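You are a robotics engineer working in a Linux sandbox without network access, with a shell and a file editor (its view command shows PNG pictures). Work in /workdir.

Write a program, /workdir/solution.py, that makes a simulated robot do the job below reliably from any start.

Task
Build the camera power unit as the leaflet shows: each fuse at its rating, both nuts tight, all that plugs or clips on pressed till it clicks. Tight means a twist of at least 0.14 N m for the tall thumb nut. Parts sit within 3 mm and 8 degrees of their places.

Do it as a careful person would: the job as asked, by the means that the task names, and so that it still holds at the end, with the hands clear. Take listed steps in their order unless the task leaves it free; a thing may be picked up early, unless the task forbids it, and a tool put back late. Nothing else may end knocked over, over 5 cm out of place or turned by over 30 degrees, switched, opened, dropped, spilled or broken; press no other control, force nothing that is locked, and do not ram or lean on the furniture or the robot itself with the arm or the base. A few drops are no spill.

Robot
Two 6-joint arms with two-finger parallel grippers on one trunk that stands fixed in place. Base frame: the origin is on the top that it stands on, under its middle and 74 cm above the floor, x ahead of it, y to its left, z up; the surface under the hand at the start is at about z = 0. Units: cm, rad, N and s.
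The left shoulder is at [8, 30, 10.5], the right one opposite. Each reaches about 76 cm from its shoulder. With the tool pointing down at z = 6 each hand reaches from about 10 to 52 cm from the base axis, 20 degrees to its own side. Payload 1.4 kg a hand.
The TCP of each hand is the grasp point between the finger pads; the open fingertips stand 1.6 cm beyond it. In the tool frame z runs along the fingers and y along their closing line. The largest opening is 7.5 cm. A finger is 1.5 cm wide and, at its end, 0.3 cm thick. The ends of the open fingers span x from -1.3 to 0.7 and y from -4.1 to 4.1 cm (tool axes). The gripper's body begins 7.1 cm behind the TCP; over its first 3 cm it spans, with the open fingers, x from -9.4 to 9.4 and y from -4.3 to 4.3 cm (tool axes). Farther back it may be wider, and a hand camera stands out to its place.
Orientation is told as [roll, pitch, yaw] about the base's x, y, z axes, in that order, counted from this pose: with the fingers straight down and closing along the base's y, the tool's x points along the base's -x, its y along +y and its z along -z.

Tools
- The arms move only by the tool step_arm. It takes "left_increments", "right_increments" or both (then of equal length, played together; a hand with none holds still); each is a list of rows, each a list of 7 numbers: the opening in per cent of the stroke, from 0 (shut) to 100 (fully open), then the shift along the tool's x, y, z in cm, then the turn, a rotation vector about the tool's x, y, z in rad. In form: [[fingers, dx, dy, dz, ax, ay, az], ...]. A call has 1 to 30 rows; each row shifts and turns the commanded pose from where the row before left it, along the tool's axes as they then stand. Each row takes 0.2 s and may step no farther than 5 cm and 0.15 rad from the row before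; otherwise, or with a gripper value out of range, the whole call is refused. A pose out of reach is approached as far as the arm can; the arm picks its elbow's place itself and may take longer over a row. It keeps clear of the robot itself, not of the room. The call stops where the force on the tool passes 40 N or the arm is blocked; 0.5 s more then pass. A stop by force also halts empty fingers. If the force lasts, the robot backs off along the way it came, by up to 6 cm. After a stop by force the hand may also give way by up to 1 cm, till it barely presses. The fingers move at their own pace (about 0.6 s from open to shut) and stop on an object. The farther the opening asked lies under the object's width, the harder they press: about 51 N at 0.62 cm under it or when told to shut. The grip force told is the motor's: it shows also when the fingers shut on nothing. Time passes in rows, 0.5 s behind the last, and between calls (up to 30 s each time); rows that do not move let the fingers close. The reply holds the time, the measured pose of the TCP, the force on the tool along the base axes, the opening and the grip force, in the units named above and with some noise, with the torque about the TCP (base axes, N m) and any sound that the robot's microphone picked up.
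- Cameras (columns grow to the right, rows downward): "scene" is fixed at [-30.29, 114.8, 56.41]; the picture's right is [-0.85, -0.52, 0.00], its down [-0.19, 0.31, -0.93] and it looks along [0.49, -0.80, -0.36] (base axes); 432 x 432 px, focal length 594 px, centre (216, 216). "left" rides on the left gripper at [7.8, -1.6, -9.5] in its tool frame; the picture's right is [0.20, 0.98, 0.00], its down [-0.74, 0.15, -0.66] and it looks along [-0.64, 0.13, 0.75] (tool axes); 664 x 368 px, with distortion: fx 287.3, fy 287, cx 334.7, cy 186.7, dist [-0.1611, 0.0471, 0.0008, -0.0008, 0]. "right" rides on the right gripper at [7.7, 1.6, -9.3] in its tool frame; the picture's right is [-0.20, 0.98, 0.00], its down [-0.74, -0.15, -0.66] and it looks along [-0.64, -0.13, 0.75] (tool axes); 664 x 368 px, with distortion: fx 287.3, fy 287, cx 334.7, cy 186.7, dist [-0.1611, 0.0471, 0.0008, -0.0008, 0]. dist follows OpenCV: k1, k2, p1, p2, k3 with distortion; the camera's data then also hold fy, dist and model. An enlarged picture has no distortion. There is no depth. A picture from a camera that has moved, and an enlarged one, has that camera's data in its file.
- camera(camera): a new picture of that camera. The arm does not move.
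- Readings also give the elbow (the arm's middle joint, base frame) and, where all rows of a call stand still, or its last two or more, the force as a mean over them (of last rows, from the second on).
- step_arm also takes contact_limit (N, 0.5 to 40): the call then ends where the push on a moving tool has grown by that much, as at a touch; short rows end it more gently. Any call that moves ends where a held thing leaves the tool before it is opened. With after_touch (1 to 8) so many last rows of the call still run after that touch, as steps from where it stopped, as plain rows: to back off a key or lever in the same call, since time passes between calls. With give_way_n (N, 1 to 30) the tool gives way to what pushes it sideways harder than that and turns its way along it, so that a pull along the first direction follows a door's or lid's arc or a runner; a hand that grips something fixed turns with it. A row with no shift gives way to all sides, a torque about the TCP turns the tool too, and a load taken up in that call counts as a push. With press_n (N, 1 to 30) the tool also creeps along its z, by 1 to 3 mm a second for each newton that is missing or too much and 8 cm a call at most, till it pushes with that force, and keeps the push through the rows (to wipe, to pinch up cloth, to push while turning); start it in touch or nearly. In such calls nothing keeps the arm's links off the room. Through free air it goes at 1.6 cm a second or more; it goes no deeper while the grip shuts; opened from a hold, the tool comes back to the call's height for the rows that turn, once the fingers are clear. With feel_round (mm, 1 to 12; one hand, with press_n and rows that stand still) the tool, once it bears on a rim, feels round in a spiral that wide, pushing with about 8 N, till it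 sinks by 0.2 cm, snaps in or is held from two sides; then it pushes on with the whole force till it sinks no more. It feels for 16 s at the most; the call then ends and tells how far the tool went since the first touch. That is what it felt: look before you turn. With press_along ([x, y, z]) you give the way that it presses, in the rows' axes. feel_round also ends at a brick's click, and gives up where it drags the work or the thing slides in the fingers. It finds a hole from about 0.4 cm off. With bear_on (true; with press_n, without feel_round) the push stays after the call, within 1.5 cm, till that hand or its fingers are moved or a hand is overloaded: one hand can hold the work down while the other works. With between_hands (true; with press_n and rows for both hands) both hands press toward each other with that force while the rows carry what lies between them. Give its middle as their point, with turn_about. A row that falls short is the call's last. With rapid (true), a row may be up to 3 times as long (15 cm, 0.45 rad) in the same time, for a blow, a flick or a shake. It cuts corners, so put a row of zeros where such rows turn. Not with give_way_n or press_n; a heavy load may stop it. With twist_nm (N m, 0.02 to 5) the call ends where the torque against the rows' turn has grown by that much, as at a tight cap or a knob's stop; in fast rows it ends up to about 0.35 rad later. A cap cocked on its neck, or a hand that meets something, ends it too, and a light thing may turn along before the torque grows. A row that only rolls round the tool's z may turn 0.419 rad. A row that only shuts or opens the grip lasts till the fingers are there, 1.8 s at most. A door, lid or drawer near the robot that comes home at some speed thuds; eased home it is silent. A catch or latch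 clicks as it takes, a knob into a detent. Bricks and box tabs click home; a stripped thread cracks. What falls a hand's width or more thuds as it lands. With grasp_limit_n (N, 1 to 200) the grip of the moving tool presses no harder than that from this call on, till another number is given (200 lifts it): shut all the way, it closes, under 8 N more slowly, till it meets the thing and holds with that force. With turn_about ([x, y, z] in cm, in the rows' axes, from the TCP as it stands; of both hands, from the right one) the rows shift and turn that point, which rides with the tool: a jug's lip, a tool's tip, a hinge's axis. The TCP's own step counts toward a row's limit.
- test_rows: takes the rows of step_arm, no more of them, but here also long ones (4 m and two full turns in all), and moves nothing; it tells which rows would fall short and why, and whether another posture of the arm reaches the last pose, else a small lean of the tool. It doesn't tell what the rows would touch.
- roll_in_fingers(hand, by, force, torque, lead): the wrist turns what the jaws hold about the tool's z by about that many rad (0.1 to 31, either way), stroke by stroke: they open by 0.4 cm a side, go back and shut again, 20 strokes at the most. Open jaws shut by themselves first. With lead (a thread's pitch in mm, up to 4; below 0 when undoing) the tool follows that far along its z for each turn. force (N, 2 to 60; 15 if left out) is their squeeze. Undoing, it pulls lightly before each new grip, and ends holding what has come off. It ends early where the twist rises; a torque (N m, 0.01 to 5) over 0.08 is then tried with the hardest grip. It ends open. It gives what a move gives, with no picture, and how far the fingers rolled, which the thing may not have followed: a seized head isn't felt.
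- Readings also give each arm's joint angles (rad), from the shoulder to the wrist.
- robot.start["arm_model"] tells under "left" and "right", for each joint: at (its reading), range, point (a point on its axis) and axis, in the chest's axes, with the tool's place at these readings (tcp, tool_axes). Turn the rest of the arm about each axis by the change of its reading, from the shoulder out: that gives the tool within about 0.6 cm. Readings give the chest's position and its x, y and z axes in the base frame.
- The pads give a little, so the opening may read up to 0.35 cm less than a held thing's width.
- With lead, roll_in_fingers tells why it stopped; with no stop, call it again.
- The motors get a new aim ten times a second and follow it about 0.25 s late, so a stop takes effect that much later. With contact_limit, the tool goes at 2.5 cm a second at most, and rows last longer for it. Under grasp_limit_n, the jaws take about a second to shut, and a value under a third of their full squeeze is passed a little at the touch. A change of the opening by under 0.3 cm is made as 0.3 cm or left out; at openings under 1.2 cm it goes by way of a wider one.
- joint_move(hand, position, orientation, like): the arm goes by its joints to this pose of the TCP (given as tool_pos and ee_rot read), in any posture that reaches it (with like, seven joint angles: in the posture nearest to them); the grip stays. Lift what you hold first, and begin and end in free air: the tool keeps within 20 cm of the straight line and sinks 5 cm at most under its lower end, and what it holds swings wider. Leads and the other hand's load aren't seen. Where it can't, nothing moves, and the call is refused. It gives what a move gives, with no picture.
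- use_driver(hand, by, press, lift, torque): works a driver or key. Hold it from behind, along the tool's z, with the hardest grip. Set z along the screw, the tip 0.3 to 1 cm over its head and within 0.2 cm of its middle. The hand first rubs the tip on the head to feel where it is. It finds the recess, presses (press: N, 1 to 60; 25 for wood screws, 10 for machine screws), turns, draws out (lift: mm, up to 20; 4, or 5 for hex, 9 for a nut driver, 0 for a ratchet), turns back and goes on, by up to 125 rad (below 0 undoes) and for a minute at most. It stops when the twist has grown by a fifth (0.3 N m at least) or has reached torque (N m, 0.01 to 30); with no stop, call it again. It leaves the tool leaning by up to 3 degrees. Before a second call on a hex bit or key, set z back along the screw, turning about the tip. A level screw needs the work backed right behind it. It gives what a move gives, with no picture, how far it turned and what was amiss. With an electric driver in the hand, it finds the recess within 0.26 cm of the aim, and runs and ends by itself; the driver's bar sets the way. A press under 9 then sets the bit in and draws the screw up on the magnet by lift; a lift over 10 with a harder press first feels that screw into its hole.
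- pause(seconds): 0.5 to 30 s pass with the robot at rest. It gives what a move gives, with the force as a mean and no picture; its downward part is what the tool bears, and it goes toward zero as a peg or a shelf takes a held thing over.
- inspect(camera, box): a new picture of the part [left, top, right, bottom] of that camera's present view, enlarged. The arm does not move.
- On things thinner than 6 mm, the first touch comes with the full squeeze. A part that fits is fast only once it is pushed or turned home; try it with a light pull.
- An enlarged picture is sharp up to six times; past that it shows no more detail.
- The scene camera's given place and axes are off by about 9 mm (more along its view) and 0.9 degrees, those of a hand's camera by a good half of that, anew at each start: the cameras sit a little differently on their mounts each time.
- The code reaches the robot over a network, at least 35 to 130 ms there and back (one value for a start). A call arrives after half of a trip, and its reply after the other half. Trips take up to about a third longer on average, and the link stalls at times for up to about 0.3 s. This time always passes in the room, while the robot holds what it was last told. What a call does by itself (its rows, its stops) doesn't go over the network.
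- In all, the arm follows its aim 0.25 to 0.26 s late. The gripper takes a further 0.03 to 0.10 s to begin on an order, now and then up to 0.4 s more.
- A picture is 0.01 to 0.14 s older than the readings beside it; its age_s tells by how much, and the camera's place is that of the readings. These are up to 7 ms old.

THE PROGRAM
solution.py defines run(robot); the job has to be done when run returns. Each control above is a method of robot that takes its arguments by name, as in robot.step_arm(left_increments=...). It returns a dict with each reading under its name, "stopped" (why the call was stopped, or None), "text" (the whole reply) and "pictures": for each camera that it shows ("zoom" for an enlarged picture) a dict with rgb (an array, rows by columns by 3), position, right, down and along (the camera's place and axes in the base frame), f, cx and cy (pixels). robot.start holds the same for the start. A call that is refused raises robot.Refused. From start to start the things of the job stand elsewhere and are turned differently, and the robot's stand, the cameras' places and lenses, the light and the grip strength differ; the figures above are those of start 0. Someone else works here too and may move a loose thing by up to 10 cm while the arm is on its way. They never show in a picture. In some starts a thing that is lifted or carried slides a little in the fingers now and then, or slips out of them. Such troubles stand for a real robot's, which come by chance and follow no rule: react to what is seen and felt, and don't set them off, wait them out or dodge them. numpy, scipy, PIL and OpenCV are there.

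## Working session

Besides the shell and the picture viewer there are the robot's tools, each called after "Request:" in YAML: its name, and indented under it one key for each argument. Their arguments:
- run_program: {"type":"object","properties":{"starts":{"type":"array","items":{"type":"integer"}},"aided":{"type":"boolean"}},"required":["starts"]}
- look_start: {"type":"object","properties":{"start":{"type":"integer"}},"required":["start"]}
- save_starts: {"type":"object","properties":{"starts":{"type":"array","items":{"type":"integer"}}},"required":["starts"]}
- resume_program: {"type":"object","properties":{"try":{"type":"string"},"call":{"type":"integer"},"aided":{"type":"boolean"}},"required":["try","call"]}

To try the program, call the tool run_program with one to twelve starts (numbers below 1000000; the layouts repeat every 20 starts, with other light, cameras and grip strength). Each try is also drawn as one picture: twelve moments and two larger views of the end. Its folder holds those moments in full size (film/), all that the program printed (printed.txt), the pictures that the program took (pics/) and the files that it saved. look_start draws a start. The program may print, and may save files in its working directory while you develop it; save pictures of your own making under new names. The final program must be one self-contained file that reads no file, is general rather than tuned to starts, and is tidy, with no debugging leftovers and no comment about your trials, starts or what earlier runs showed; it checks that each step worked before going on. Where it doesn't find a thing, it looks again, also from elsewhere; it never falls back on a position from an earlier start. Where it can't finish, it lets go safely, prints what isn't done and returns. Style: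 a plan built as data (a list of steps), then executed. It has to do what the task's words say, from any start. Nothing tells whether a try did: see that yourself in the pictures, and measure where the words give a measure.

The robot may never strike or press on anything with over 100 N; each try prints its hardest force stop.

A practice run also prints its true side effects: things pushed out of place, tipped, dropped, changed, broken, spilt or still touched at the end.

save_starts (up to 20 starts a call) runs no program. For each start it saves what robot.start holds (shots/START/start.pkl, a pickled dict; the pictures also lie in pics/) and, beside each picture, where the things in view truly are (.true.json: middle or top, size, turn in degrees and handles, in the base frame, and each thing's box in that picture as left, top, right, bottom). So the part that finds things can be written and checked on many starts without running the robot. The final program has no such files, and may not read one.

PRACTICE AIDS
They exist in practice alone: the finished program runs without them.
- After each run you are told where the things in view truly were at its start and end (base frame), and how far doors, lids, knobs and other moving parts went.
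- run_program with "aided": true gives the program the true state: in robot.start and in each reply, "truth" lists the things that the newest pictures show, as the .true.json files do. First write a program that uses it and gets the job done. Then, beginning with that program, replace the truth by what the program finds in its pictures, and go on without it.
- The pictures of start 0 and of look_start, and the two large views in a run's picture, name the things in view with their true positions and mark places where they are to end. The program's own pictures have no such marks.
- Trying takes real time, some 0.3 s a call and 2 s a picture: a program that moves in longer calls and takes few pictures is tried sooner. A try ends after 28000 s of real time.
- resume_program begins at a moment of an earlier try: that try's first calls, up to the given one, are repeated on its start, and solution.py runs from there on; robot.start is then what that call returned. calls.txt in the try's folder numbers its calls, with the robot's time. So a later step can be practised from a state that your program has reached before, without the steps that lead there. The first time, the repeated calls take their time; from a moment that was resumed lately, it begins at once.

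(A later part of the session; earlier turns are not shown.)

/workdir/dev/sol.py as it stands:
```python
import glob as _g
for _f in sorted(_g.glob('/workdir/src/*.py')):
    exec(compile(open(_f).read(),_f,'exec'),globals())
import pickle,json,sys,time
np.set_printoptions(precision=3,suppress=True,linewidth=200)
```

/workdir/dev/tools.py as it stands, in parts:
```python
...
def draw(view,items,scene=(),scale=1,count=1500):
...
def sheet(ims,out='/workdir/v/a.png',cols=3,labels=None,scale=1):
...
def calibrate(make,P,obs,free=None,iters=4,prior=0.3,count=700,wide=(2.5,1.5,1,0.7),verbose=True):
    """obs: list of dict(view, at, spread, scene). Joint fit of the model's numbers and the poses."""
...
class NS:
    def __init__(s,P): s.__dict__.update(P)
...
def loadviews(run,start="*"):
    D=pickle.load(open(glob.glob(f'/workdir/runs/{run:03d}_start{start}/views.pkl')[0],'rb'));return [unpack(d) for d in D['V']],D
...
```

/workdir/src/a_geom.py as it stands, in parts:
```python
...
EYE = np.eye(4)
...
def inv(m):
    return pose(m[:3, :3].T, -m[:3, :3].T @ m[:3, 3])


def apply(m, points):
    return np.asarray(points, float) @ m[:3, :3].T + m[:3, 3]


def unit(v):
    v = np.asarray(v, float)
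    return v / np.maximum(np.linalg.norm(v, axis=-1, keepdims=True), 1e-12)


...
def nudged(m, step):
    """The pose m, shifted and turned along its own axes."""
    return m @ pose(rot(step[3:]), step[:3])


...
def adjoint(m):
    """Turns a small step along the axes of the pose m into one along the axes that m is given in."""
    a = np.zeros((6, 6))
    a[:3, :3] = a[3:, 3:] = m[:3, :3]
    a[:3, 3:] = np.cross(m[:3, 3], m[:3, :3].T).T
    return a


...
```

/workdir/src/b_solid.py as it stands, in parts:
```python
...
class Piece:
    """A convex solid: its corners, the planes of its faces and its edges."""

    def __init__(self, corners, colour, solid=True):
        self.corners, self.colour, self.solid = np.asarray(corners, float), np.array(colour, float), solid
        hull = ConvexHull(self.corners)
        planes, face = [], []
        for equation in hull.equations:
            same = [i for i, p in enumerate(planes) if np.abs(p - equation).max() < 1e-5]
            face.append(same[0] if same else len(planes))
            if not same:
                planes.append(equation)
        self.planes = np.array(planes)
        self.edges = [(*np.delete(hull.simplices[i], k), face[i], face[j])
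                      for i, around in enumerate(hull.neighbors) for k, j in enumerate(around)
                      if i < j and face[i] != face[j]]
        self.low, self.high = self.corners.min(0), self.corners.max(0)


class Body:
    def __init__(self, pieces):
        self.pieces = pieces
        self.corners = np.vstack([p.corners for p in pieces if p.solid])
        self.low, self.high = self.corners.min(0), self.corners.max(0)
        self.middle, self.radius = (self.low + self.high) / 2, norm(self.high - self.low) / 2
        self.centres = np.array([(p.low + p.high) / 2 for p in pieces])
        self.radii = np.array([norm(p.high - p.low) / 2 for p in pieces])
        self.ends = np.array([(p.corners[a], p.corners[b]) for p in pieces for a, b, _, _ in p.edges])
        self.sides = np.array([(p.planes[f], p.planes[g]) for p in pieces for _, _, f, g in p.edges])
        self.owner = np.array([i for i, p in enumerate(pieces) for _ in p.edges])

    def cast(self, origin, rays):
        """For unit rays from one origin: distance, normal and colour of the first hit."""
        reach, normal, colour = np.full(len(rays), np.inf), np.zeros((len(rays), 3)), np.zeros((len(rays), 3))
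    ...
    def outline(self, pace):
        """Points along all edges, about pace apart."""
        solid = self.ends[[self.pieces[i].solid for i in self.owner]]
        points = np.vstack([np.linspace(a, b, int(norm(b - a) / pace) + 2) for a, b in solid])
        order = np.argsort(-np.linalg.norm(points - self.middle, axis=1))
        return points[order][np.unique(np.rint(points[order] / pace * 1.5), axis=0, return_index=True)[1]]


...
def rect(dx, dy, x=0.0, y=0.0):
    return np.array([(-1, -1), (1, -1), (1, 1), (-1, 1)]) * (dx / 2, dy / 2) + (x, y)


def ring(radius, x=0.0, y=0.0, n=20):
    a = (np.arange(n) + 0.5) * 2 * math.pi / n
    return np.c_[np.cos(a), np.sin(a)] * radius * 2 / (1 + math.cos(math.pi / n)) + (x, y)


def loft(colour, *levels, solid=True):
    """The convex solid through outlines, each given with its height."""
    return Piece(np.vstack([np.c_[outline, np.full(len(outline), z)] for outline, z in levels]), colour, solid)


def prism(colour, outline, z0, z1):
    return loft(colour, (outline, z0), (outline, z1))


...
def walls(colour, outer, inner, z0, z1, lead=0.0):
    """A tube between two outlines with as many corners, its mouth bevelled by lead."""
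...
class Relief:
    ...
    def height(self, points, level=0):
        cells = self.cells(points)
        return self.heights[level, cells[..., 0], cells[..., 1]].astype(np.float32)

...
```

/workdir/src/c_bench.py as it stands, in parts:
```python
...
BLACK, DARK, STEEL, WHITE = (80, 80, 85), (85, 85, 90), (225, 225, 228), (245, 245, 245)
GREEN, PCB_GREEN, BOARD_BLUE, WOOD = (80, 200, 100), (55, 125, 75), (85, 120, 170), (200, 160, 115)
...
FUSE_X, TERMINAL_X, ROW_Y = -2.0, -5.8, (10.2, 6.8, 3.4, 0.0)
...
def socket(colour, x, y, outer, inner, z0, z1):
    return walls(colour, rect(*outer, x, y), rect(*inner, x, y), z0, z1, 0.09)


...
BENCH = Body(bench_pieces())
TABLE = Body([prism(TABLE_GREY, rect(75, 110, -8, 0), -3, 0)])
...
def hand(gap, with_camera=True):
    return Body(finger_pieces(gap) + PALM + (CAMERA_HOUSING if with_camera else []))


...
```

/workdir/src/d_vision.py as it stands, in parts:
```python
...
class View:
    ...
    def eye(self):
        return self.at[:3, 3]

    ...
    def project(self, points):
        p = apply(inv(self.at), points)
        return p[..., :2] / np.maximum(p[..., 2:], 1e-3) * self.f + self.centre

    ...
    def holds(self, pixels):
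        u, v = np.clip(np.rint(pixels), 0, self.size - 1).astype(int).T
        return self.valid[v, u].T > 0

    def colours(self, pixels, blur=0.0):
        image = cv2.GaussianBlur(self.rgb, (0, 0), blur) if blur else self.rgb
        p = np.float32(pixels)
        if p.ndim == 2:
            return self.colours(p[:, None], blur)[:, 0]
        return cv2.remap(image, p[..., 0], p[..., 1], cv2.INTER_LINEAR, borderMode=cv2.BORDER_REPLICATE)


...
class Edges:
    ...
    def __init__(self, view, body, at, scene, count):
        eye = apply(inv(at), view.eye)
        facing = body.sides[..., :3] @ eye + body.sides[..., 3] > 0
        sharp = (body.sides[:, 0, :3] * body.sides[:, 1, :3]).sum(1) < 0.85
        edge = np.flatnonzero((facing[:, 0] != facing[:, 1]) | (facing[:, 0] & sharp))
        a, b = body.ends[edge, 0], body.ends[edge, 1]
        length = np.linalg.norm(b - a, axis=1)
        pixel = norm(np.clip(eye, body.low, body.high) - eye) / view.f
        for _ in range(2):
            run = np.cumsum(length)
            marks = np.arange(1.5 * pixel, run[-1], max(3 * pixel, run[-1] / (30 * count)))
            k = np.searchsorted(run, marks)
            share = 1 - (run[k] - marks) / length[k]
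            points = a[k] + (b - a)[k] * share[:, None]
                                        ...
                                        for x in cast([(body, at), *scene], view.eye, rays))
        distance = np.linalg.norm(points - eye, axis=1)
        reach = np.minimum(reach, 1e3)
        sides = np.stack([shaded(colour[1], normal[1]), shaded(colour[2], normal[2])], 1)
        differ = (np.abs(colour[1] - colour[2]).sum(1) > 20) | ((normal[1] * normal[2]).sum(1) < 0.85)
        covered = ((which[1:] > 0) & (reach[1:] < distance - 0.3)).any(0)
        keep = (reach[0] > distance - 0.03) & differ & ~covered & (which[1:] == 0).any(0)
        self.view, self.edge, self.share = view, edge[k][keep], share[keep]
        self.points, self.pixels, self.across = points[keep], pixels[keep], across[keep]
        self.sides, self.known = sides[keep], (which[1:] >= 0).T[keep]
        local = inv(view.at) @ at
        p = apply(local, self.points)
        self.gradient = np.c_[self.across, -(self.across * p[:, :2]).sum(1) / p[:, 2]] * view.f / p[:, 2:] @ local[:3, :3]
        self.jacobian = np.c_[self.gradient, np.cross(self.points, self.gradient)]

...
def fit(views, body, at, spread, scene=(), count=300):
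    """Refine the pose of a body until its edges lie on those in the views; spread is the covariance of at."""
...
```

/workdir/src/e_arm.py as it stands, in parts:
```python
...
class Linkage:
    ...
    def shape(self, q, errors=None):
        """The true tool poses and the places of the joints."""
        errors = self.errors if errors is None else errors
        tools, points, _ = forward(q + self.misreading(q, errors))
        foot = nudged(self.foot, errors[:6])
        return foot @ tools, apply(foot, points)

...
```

View /workdir/v/a.png

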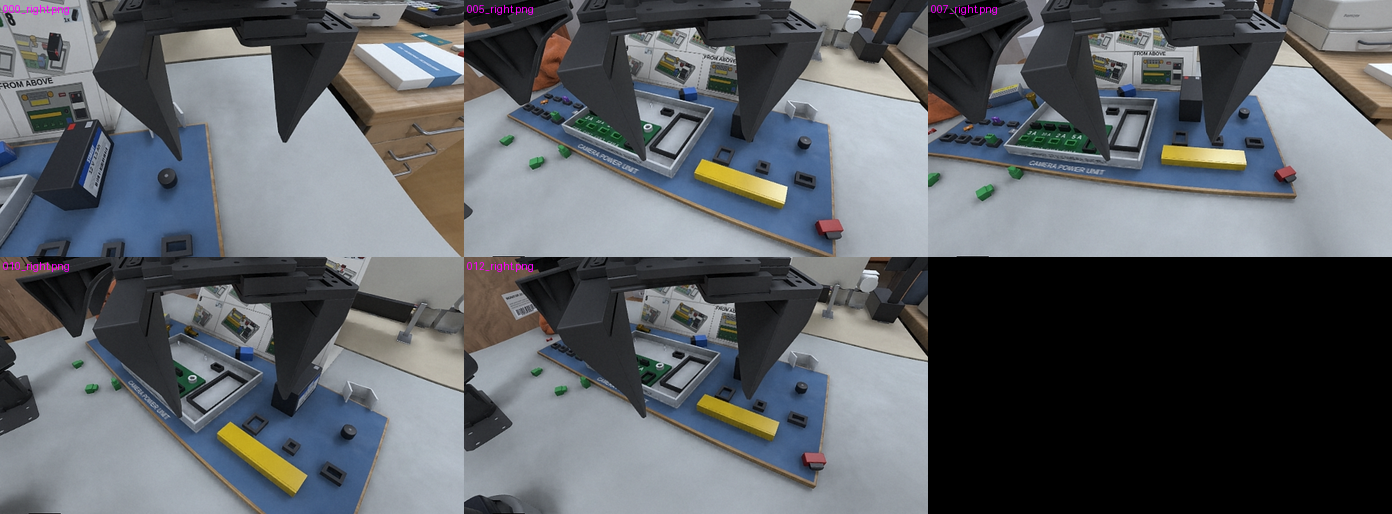

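View /workdir/v/b.png

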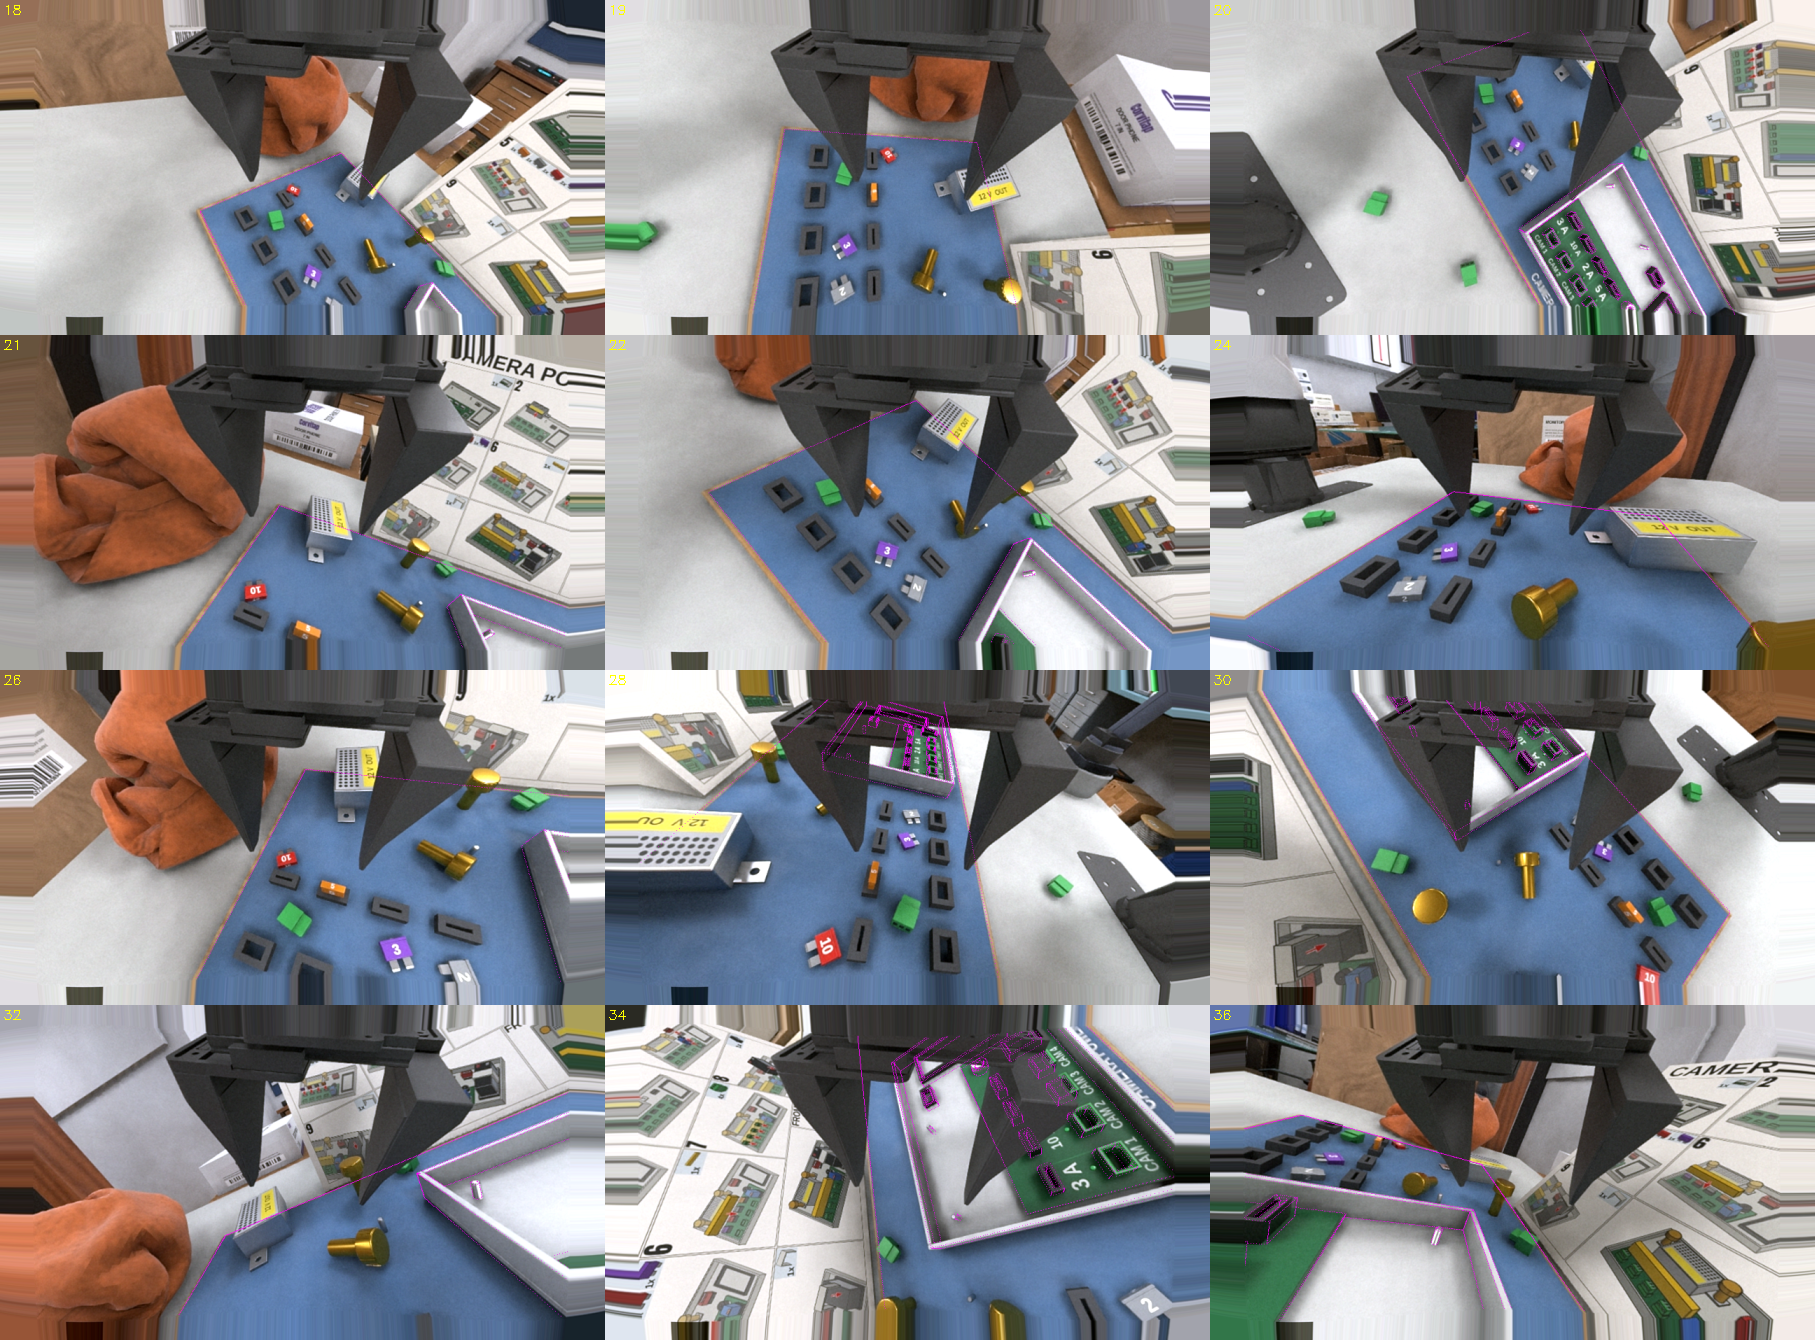

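```bash
cd /workdir/dev; cat >> tools.py <<'E'
def topdown(v,x0,x1,y0,y1,z,s=30,grid=1):
    xs=np.arange(x1,x0,-1/s);ys=np.arange(y1,y0,-1/s)
    P=np.stack([*np.meshgrid(xs,ys,indexing='ij'),np.full((len(xs),len(ys)),z)],-1)
    px=v.project(P);im=np.clip(v.colours(px)*0.85,0,255).astype('u1').copy()
    im[v.holds(px.reshape(-1,2)).reshape(im.shape[:2])==0]=0
    for x in np.arange(np.ceil(x0),x1,grid):
        r=int((x1-x)*s);im[r,::4]=(255,255,0);cv2.putText(im,f'{x:g}',(0,r),0,0.35,(255,0,255))
    for y in np.arange(np.ceil(y0),y1,grid):
        c=int((y1-y)*s);im[::4,min(c,im.shape[1]-1)]=(255,255,0);cv2.putText(im,f'{y:g}',(c,im.shape[0]-3),0,0.35,(255,0,255))
    return im
E
python3 -c "
from tools import *
V,D=loadviews(12,7)
H=[i for i,v in enumerate(V) if v.tag=='holder'];print(H,[V[i].side for i in H])
sheet([topdown(V[19],-13,17,14,38,1.65,24,2),topdown(V[H[12]-1],-13,17,-38,-14,1.65,24,2),topdown(V[H[14]-1],-13,17,-38,-14,1.65,24,2)],cols=3)
sheet([draw(V[i],[(BENCH,EYE)],count=3000) for i in H[6:12]+H[16:22]],'/workdir/v/b.png',cols=3,scale=0.9,labels=H[6:12]+H[16:22])
"
```

```text
[23, 25, 27, 29, 31, 33, 35, 37, 39, 41, 43, 45, 75, 77, 79, 81, 83, 85, 87, 89, 91, 93] ['left', 'left', 'left', 'left', 'left', 'left', 'left', 'left', 'left', 'left', 'left', 'left', 'right', 'right', 'right', 'right', 'right', 'right', 'right', 'right', 'right', 'right']Traceback (most recent call last):
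  File "<string>", line 5, in <module>
    sheet([topdown(V[19],-13,17,14,38,1.65,24,2),topdown(V[H[12]-1],-13,17,-38,-14,1.65,24,2),topdown(V[H[14]-1],-13,17,-38,-14,1.65,24,2)],cols=3)
           ~~~~~~~^^^^^^^^^^^^^^^^^^^^^^^^^^^^^^
  File "/workdir/dev/tools.py", line 110, in topdown
    r=int((x1-x)*s);im[r,::4]=(255,255,0);cv2.putText(im,f'{x:g}',(0,r),0,0.35,(255,0,255))
                    ~~^^^^^^^
IndexError: index 720 is out of bounds for axis 0 with size 720
```

View /workdir/v/a.png

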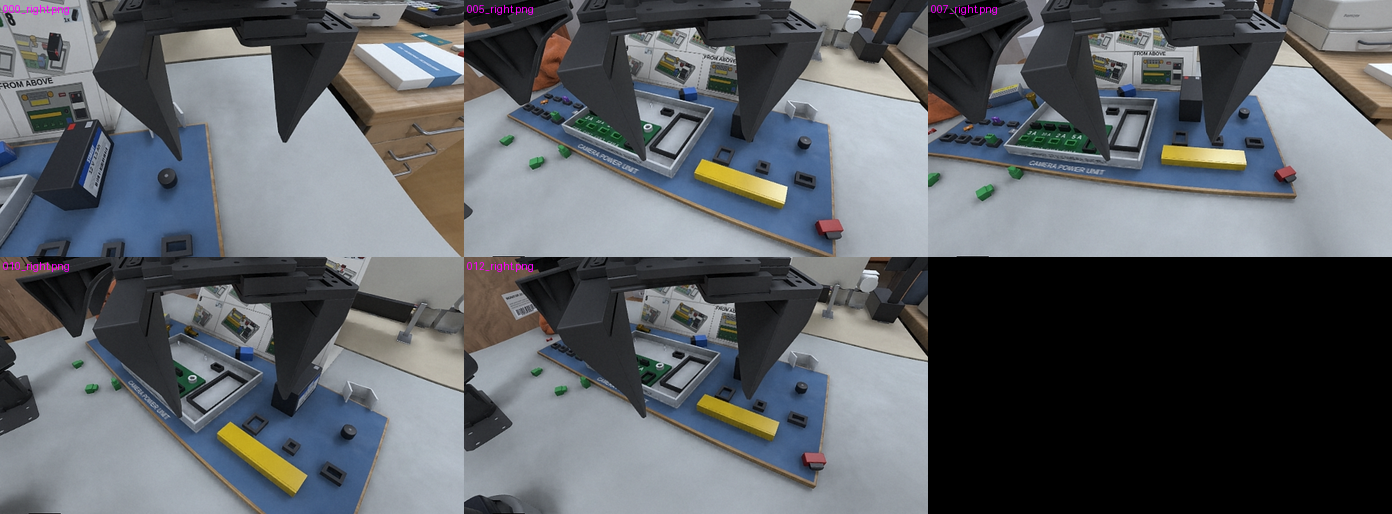

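View /workdir/v/b.png

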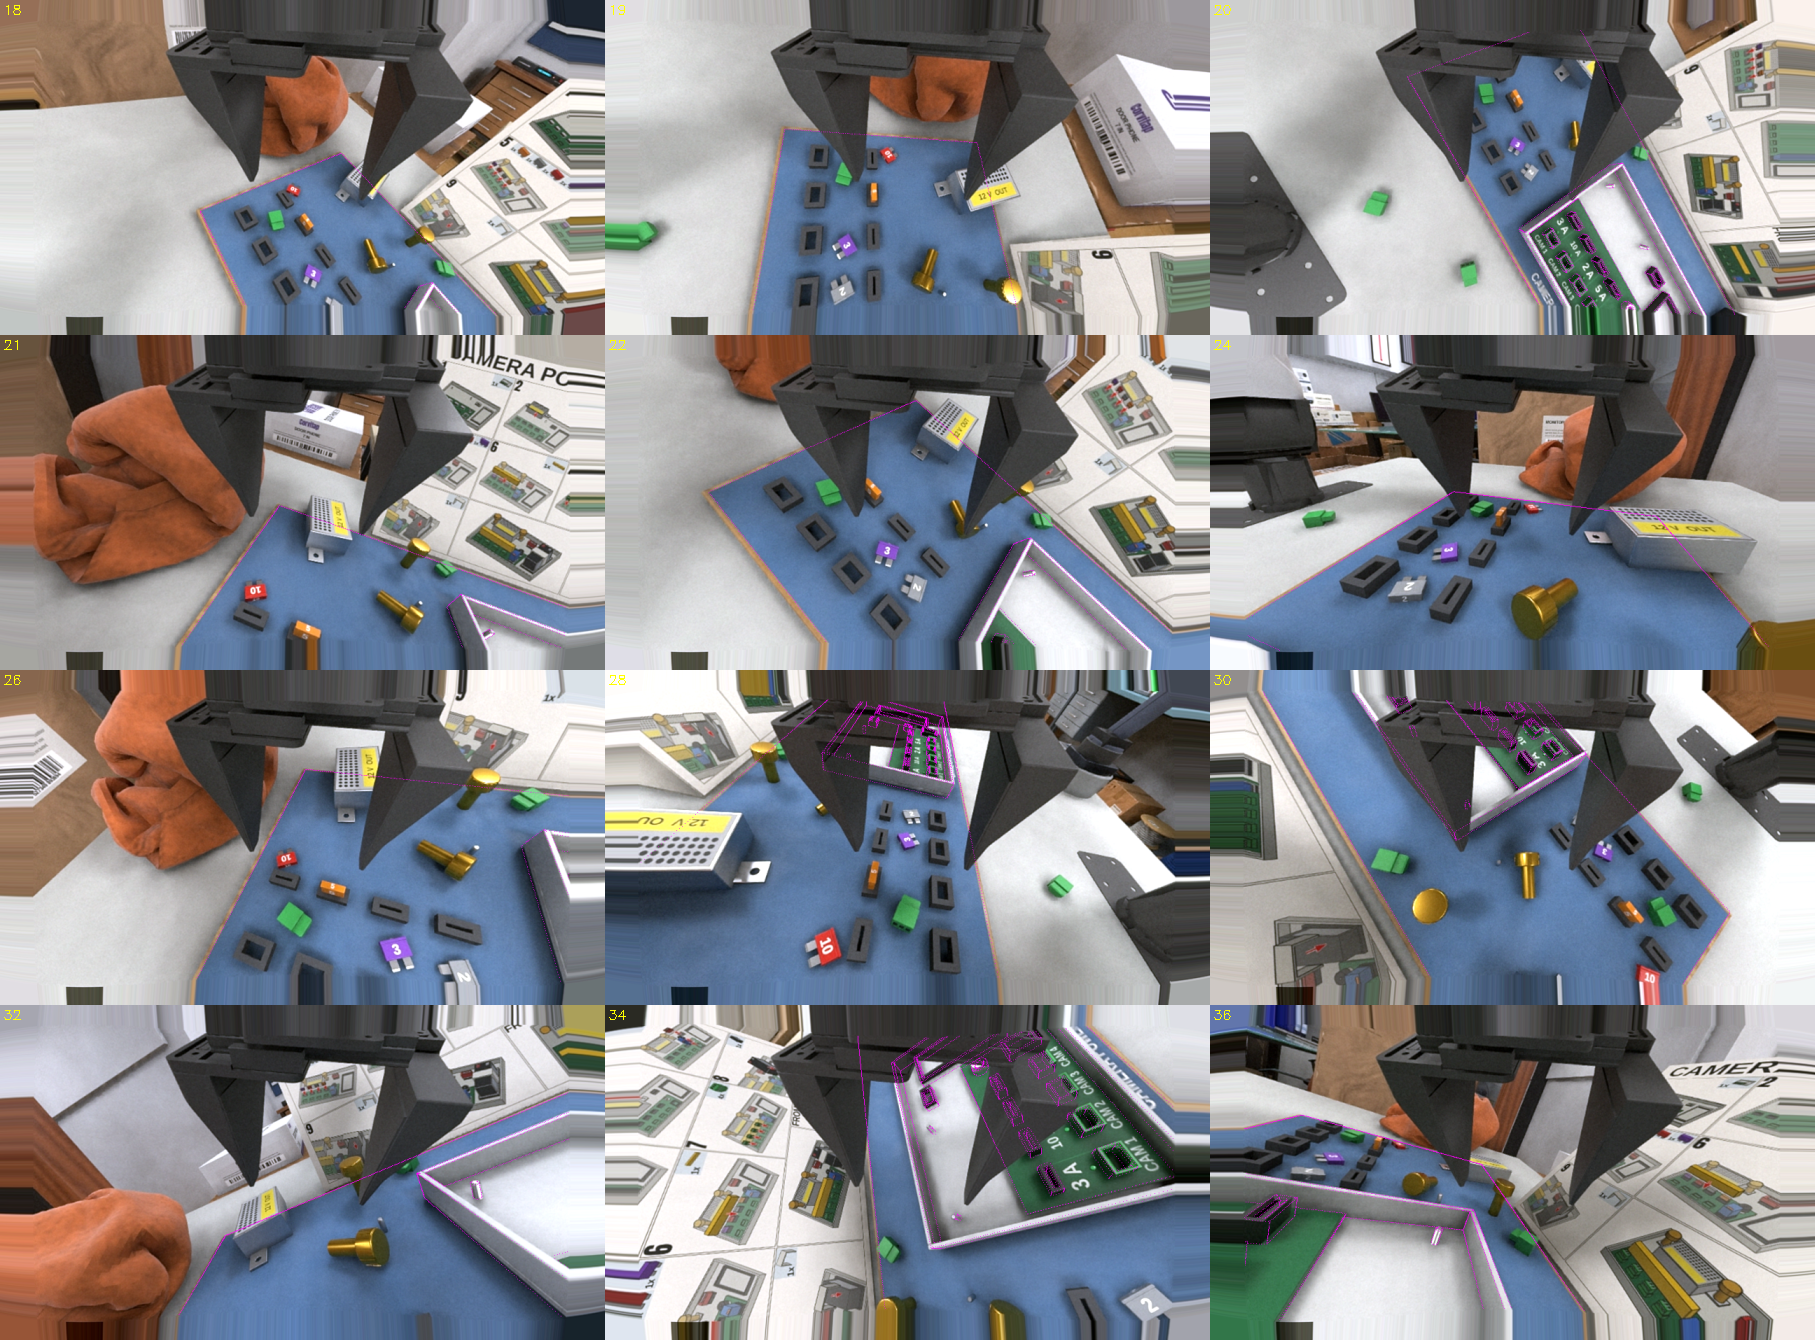

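```bash
cd /workdir/dev; rm -f ../v/*.png; sed -i 's/r=int((x1-x)\*s);/r=min(int((x1-x)*s),im.shape[0]-1);/' tools.py; python3 -c "
from tools import *
V,D=loadviews(12,7)
H=[i for i,v in enumerate(V) if v.tag=='holder']
sheet([topdown(V[19],-13,17,14,38,1.65,20,2),topdown(V[H[12]-1],-13,17,-38,-14,1.65,20,2),topdown(V[H[14]-1],-13,17,-38,-14,1.65,20,2)],cols=3)
K=H[6:8]+H[16:22]+H[8:9]
sheet([draw(V[i],[(BENCH,EYE)],count=3000) for i in K],'/workdir/v/b.png',cols=3,scale=0.75,labels=K)
"
```

```text
(no output)
```

View /workdir/v/a.png

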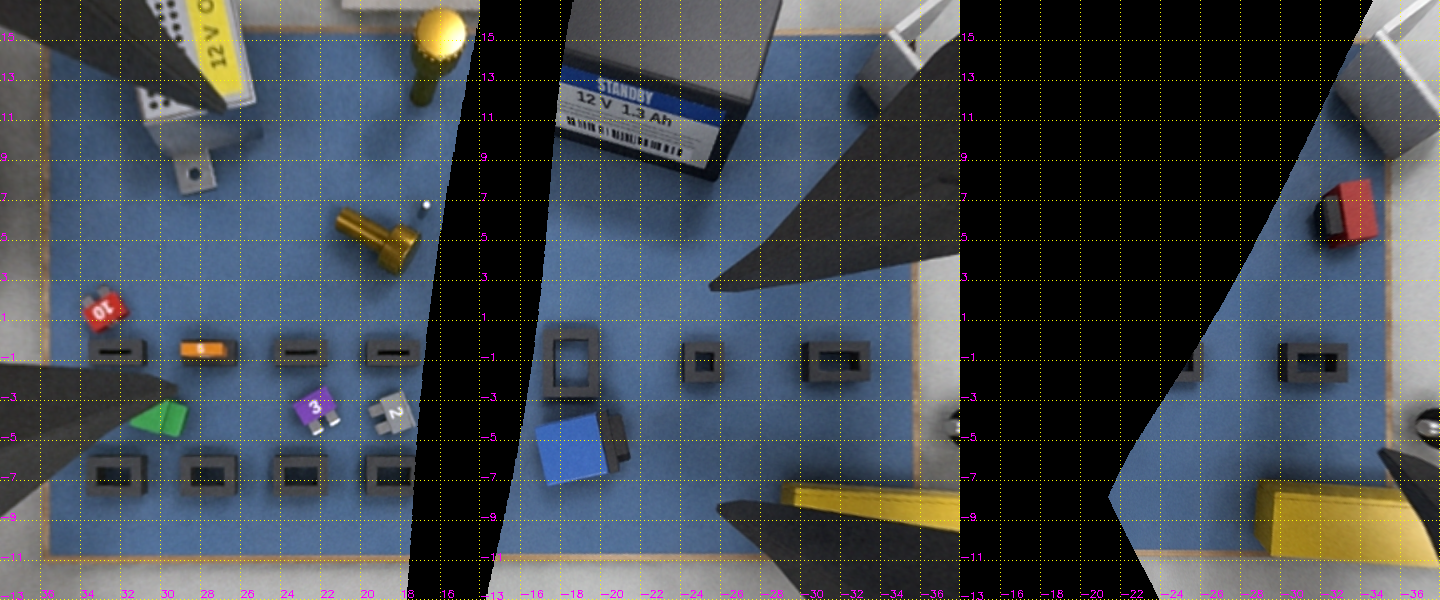

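View /workdir/v/b.png

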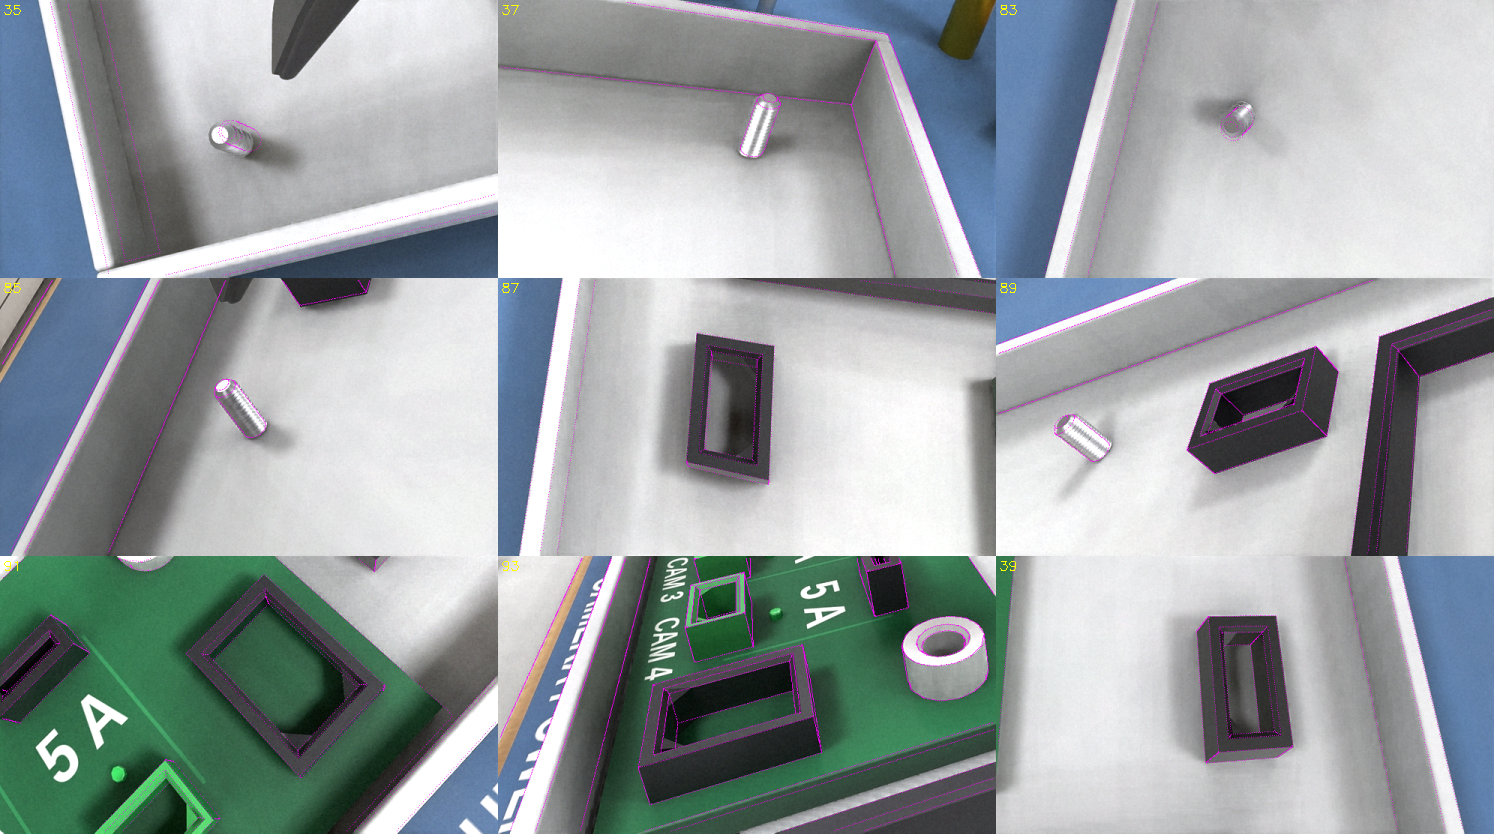

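```bash
cd /workdir; python3 - <<'E'
s=open('src/b_solid.py').read()
s=s.replace('''    def __init__(self, corners, colour, solid=True):
        self.corners, self.colour, self.solid = np.asarray(corners, float), np.array(colour, float), solid
''','''    def __init__(self, corners, colour, solid=True, rounding=0.0):
        self.corners, self.colour = np.asarray(corners, float), np.array(colour, float)
        self.solid, self.rounding = solid, rounding
''').replace('''        self.owner = np.array([i for i, p in enumerate(pieces) for _ in p.edges])
''','''        self.owner = np.array([i for i, p in enumerate(pieces) for _ in p.edges])
        self.bend = (self.sides[:, 0, :3] * self.sides[:, 1, :3]).sum(1)
        self.rounding = np.array([p.rounding for p in pieces])[self.owner] * (self.bend < 0.85)
''').replace('''def loft(colour, *levels, solid=True):
    """The convex solid through outlines, each given with its height."""
    return Piece(np.vstack([np.c_[outline, np.full(len(outline), z)] for outline, z in levels]), colour, solid)


def prism(colour, outline, z0, z1):
    return loft(colour, (outline, z0), (outline, z1))
''','''def loft(colour, *levels, rounding=0.0):
    """The convex solid through outlines, each given with its height."""
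    return Piece(np.vstack([np.c_[outline, np.full(len(outline), z)] for outline, z in levels]), colour, True, rounding)


def prism(colour, outline, z0, z1, rounding=0.0):
    return loft(colour, (outline, z0), (outline, z1), rounding=rounding)
''')
open('src/b_solid.py','w').write(s)
s=open('src/d_vision.py').read()
s=s.replace('''        sharp = (body.sides[:, 0, :3] * body.sides[:, 1, :3]).sum(1) < 0.85
        edge = np.flatnonzero((facing[:, 0] != facing[:, 1]) | (facing[:, 0] & sharp))
''','''        outline = facing[:, 0] != facing[:, 1]
        edge = np.flatnonzero(outline | (facing[:, 0] & (body.bend < 0.85)))
''').replace('''        self.points, self.pixels, self.across = points[keep], pixels[keep], across[keep]
''','''        corner = body.sides[self.edge, :, :3].sum(1)
        bulge = unit(np.cross((b - a)[k], points - eye)[keep])
        bulge = np.where(outline[self.edge, None], bulge * np.sign((bulge * corner).sum(1, keepdims=True)), unit(corner))
        self.points = points[keep] + body.rounding[self.edge, None] * (bulge - corner / (1 + body.bend[self.edge, None]))
        self.pixels, self.across = view.project(apply(at, self.points)), across[keep]
''')
open('src/d_vision.py','w').write(s)
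E
cat > dev/cal_bench.py <<'E'
from tools import *
def make(P):
    p=NS(P)
    L=[prism(STEEL,rect(p.wt,p.cy,s*(p.cx-p.wt)/2),0.9,p.wz,0.06) for s in(1,-1)]+[prism(STEEL,rect(p.cx,p.wt,0,s*(p.cy-p.wt)/2),0.9,p.wz,0.06) for s in(1,-1)]
    L+=[prism(STEEL,rect(p.cx-2*p.wt,p.cy-2*p.wt),0.9,p.floor),prism(PCB_GREEN,rect(p.px1-p.px0,p.py1-p.py0,(p.px1+p.px0)/2,(p.py1+p.py0)/2),p.pz0,p.pz)]
    for y in ROW_Y:
        L+=socket(BLACK,-2,y,(p.fa,p.fb),(0.2,1.545),p.pz,p.fz)+socket(GREEN,-5.8,y,(p.ta,p.tb),(p.tc,p.te),p.pz,p.tz)
    L+=socket(BLACK,-5.5,-3.8,(p.ra,p.rb),(p.ra-.6,p.rb-.6),p.pz,p.rz)+socket(BLACK,5,-4,(p.ma,p.mb),(p.ma-.6,p.mb-.6),p.floor,p.mz)+socket(BLACK,0,-9.4,(p.ba,p.bb),(p.bc,p.be),p.floor,p.bz)
    L+=walls(WHITE,ring(0.806,-1.4,-3.8,14),ring(0.434,-1.4,-3.8,14),p.pz,p.zz,0.09)
    L+=[loft((200,200,205),(ring(p.sr,p.sx,y,12),p.floor),(ring(p.sr,p.sx,y,12),p.sz-0.12),(ring(p.sr-.08,p.sx,y,12),p.sz)) for y in(p.sy0,p.sy1)]
    L+=[prism(WOOD,rect(p.ox,p.oy,p.oc),0,0.89,0.1),prism(BOARD_BLUE,rect(p.ix,p.iy,p.oc),0.8,p.iz)]
    for y in 18.5+4.5*np.arange(4):
        L+=walls(BLACK,rect(p.ha,p.hb,-.5,y),rect(p.hc,p.he,-.5,y),0.9,p.hz,0.001)+walls(BLACK,rect(p.ga,p.gb,-6.5,y),rect(p.gc,p.ge,-6.5,y),0.9,p.gz,0.001)
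    for k,y in(('1',-18.5),('2',-25),('3',-31.5)):
        L+=walls(BLACK,rect(P['a'+k],P['b'+k],-1,y),rect(P['c'+k],P['e'+k],-1,y),0.9,P['z'+k],0.001)
    L+=[loft((200,200,205),(ring(p.nr,x,17,12),0.9),(ring(p.nr,x,17,12),p.nz-0.1),(ring(p.nr-.06,x,17,12),p.nz)) for x in(6.5,12.5)]
    return Body(L)
P=dict(cx=17,cy=26,wt=.4,wz=3.3,floor=1.536,px0=-8,px1=.4,py0=-5.5,py1=12.1,pz0=2.0,pz=2.164,fa=.807,fb=2.149,fz=3.335,ta=1.266,tb=1.988,tc=.86,te=1.58,tz=3.04,ra=2.884,rb=2.288,rz=2.94,ma=1.482,mb=2.485,mz=2.435,
 ba=10.626,bb=5.239,bc=9.842,be=4.464,bz=2.536,zz=2.945,sr=.22,sx=5.78,sy0=10.8,sy1=.64,sz=2.75,ox=27,oy=72,oc=2.5,ix=26.6,iy=71.6,iz=0.91,ha=1.2,hb=2.55,hc=.25,he=1.55,hz=1.6,ga=1.85,gb=2.6,gc=.9,ge=1.6,gz=1.6,
 a1=3.3,b1=2.7,c1=2.3,e1=1.7,z1=1.6,a2=1.85,b2=1.85,c2=.9,e2=.9,z2=1.6,a3=1.85,b3=2.9,c3=.9,e3=1.9,z3=1.6,nr=.19,nz=2)
def own(v,D):
    l=D['link'][v.side];return [(hand(round(v.gap,1),False),v.at@inv(nudged(l['given_mount'],l['errors'][18:])))]
if __name__=='__main__':
    body=make(P);obs=[]
    for run,st in((12,7),(11,4)):
        V,D=loadviews(run,st)
        for i,v in enumerate(V):
            if v.tag in('wide','cal','bench','holder'):
                sc=[(TABLE,EYE)]+own(v,D);A=adjoint(v.at)
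                at=f.at if v.tag=='holder' else EYE
                f=max((fit([v],body,at,A@np.diag(np.r_[[.3]*3,[.008]*3]**2)@A.T*(0.02 if v.tag=='holder' else 1),sc,500) for _ in range(2)),key=lambda f:f.support)
                if f.support>0.28 and f.count>200: obs.append(dict(view=v,at=f.at,spread=f.spread*9,scene=sc,run=run,i=i))
    print(len(obs))
    P=calibrate(make,P,obs,[k for k in P if k not in('iz',)],iters=4,wide=(3,2,1,0.7),prior=0.1,count=1000)
    pickle.dump((P,[(o['run'],o['i'],o['view'].side,o['view'].tag,o['view'].q,inv(o['at'])@o['view'].at) for o in obs]),open('bench.pkl','wb'))
    body=make(P);K=[o for o in obs if o['view'].tag=='holder' and abs(o['view'].eye[1])>17][:9]
    sheet([draw(o['view'],[(body,o['at'])],count=3000) for o in K],scale=0.75)
E
cd dev; rm -f ../v/*.png; time python3 cal_bench.py
```

```text
80
iter 0 rms 0.428 support [0.42 0.39 0.41 0.4  0.38 0.45 0.47 0.4  0.45 0.46 0.43 0.37 0.44 0.43 0.4  0.45 0.35 0.42 0.42 0.34 0.34 0.38 0.34 0.34 0.3  0.35 0.4  0.41 0.36 0.33 0.49 0.33 0.39 0.37 0.46 0.36 0.5  0.39 0.41
 0.47 0.41 0.33 0.49 0.28 0.35 0.35 0.34 0.4  0.47 0.41 0.49 0.4  0.5  0.43 0.4  0.43 0.47 0.42 0.4  0.42 0.4  0.41 0.45 0.43 0.41 0.46 0.42 0.38 0.48 0.41 0.42 0.46 0.38 0.39 0.38 0.35 0.43 0.44
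 0.46 0.43]
iter 1 rms 0.413 support [0.51 0.48 0.45 0.43 0.4  0.46 0.5  0.43 0.5  0.5  0.45 0.43 0.51 0.47 0.53 0.48 0.39 0.49 0.57 0.5  0.63 0.48 0.53 0.47 0.51 0.55 0.51 0.38 0.44 0.38 0.54 0.43 0.43 0.44 0.48 0.39 0.52 0.44 0.42
 0.48 0.42 0.39 0.55 0.48 0.48 0.42 0.45 0.43 0.58 0.45 0.48 0.44 0.53 0.48 0.4  0.43 0.53 0.46 0.41 0.49 0.45 0.51 0.51 0.47 0.44 0.48 0.45 0.42 0.52 0.46 0.46 0.47 0.43 0.48 0.48 0.42 0.5  0.46
 0.59 0.46]
iter 2 rms 0.413 support [0.5  0.49 0.45 0.42 0.4  0.46 0.51 0.42 0.49 0.49 0.44 0.44 0.51 0.48 0.52 0.48 0.39 0.49 0.57 0.5  0.63 0.48 0.54 0.47 0.51 0.56 0.52 0.4  0.44 0.38 0.54 0.42 0.43 0.44 0.49 0.39 0.52 0.44 0.42
 0.48 0.43 0.39 0.56 0.48 0.48 0.42 0.44 0.43 0.57 0.45 0.49 0.43 0.53 0.48 0.4  0.42 0.53 0.45 0.41 0.49 0.46 0.51 0.51 0.45 0.44 0.5  0.43 0.41 0.51 0.46 0.46 0.49 0.43 0.48 0.48 0.43 0.5  0.47
 0.58 0.47]
iter 3 rms 0.376 support [0.51 0.49 0.45 0.43 0.39 0.46 0.51 0.41 0.49 0.49 0.45 0.43 0.52 0.49 0.52 0.5  0.38 0.5  0.57 0.5  0.63 0.49 0.53 0.48 0.51 0.57 0.52 0.4  0.45 0.38 0.55 0.43 0.44 0.43 0.48 0.4  0.52 0.44 0.42
 0.47 0.42 0.39 0.56 0.48 0.48 0.42 0.44 0.42 0.58 0.45 0.48 0.43 0.54 0.49 0.4  0.43 0.54 0.45 0.41 0.5  0.47 0.51 0.52 0.46 0.44 0.49 0.46 0.42 0.52 0.45 0.47 0.5  0.44 0.46 0.48 0.43 0.49 0.47
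 0.58 0.48]
cx=16.991(2)  cy=25.986(3)  wt=0.395(1)  wz=3.279(2)  floor=1.477(2)  px0=-7.984(2)  px1=0.401(1)  py0=-5.502(1)  py1=12.120(6)  pz0=1.515(3)  pz=2.101(2)  fa=0.807(2)  fb=2.147(2)  fz=3.282(3)  ta=1.267(2)  tb=1.989(2)  tc=0.859(2)  te=1.582(2)  tz=2.992(3)  ra=2.884(1)  rb=2.286(1)  rz=2.887(2)  ma=1.485(1)  mb=2.483(1)  mz=2.381(2)  ba=10.633(3)  bb=5.232(2)  bc=9.862(3)  be=4.454(2)  bz=2.484(2)  zz=2.882(3)  sr=0.247(1)  sx=5.799(2)  sy0=10.812(3)  sy1=0.599(3)  sz=2.692(3)  ox=26.955(5)  oy=71.968(7)  oc=2.486(2)  ix=26.168(5)  iy=71.181(6)  ha=1.246(2)  hb=2.593(2)  hc=0.238(3)  he=1.588(6)  hz=1.624(3)  ga=1.909(2)  gb=2.626(2)  gc=0.903(2)  ge=1.614(3)  gz=1.782(2)  a1=3.338(4)  b1=2.728(3)  c1=2.323(4)  e1=1.710(3)  z1=1.574(3)  a2=1.925(4)  b2=1.928(5)  c2=0.924(7)  e2=0.908(9)  z2=1.684(3)  a3=1.922(5)  b3=2.921(7)  c3=0.914(8)  e3=1.910(12)  z3=1.683(3)  nr=0.215(3)  nz=2.090(8)
real	0m41.966s
user	1m7.028s
sys	0m0.835s
```

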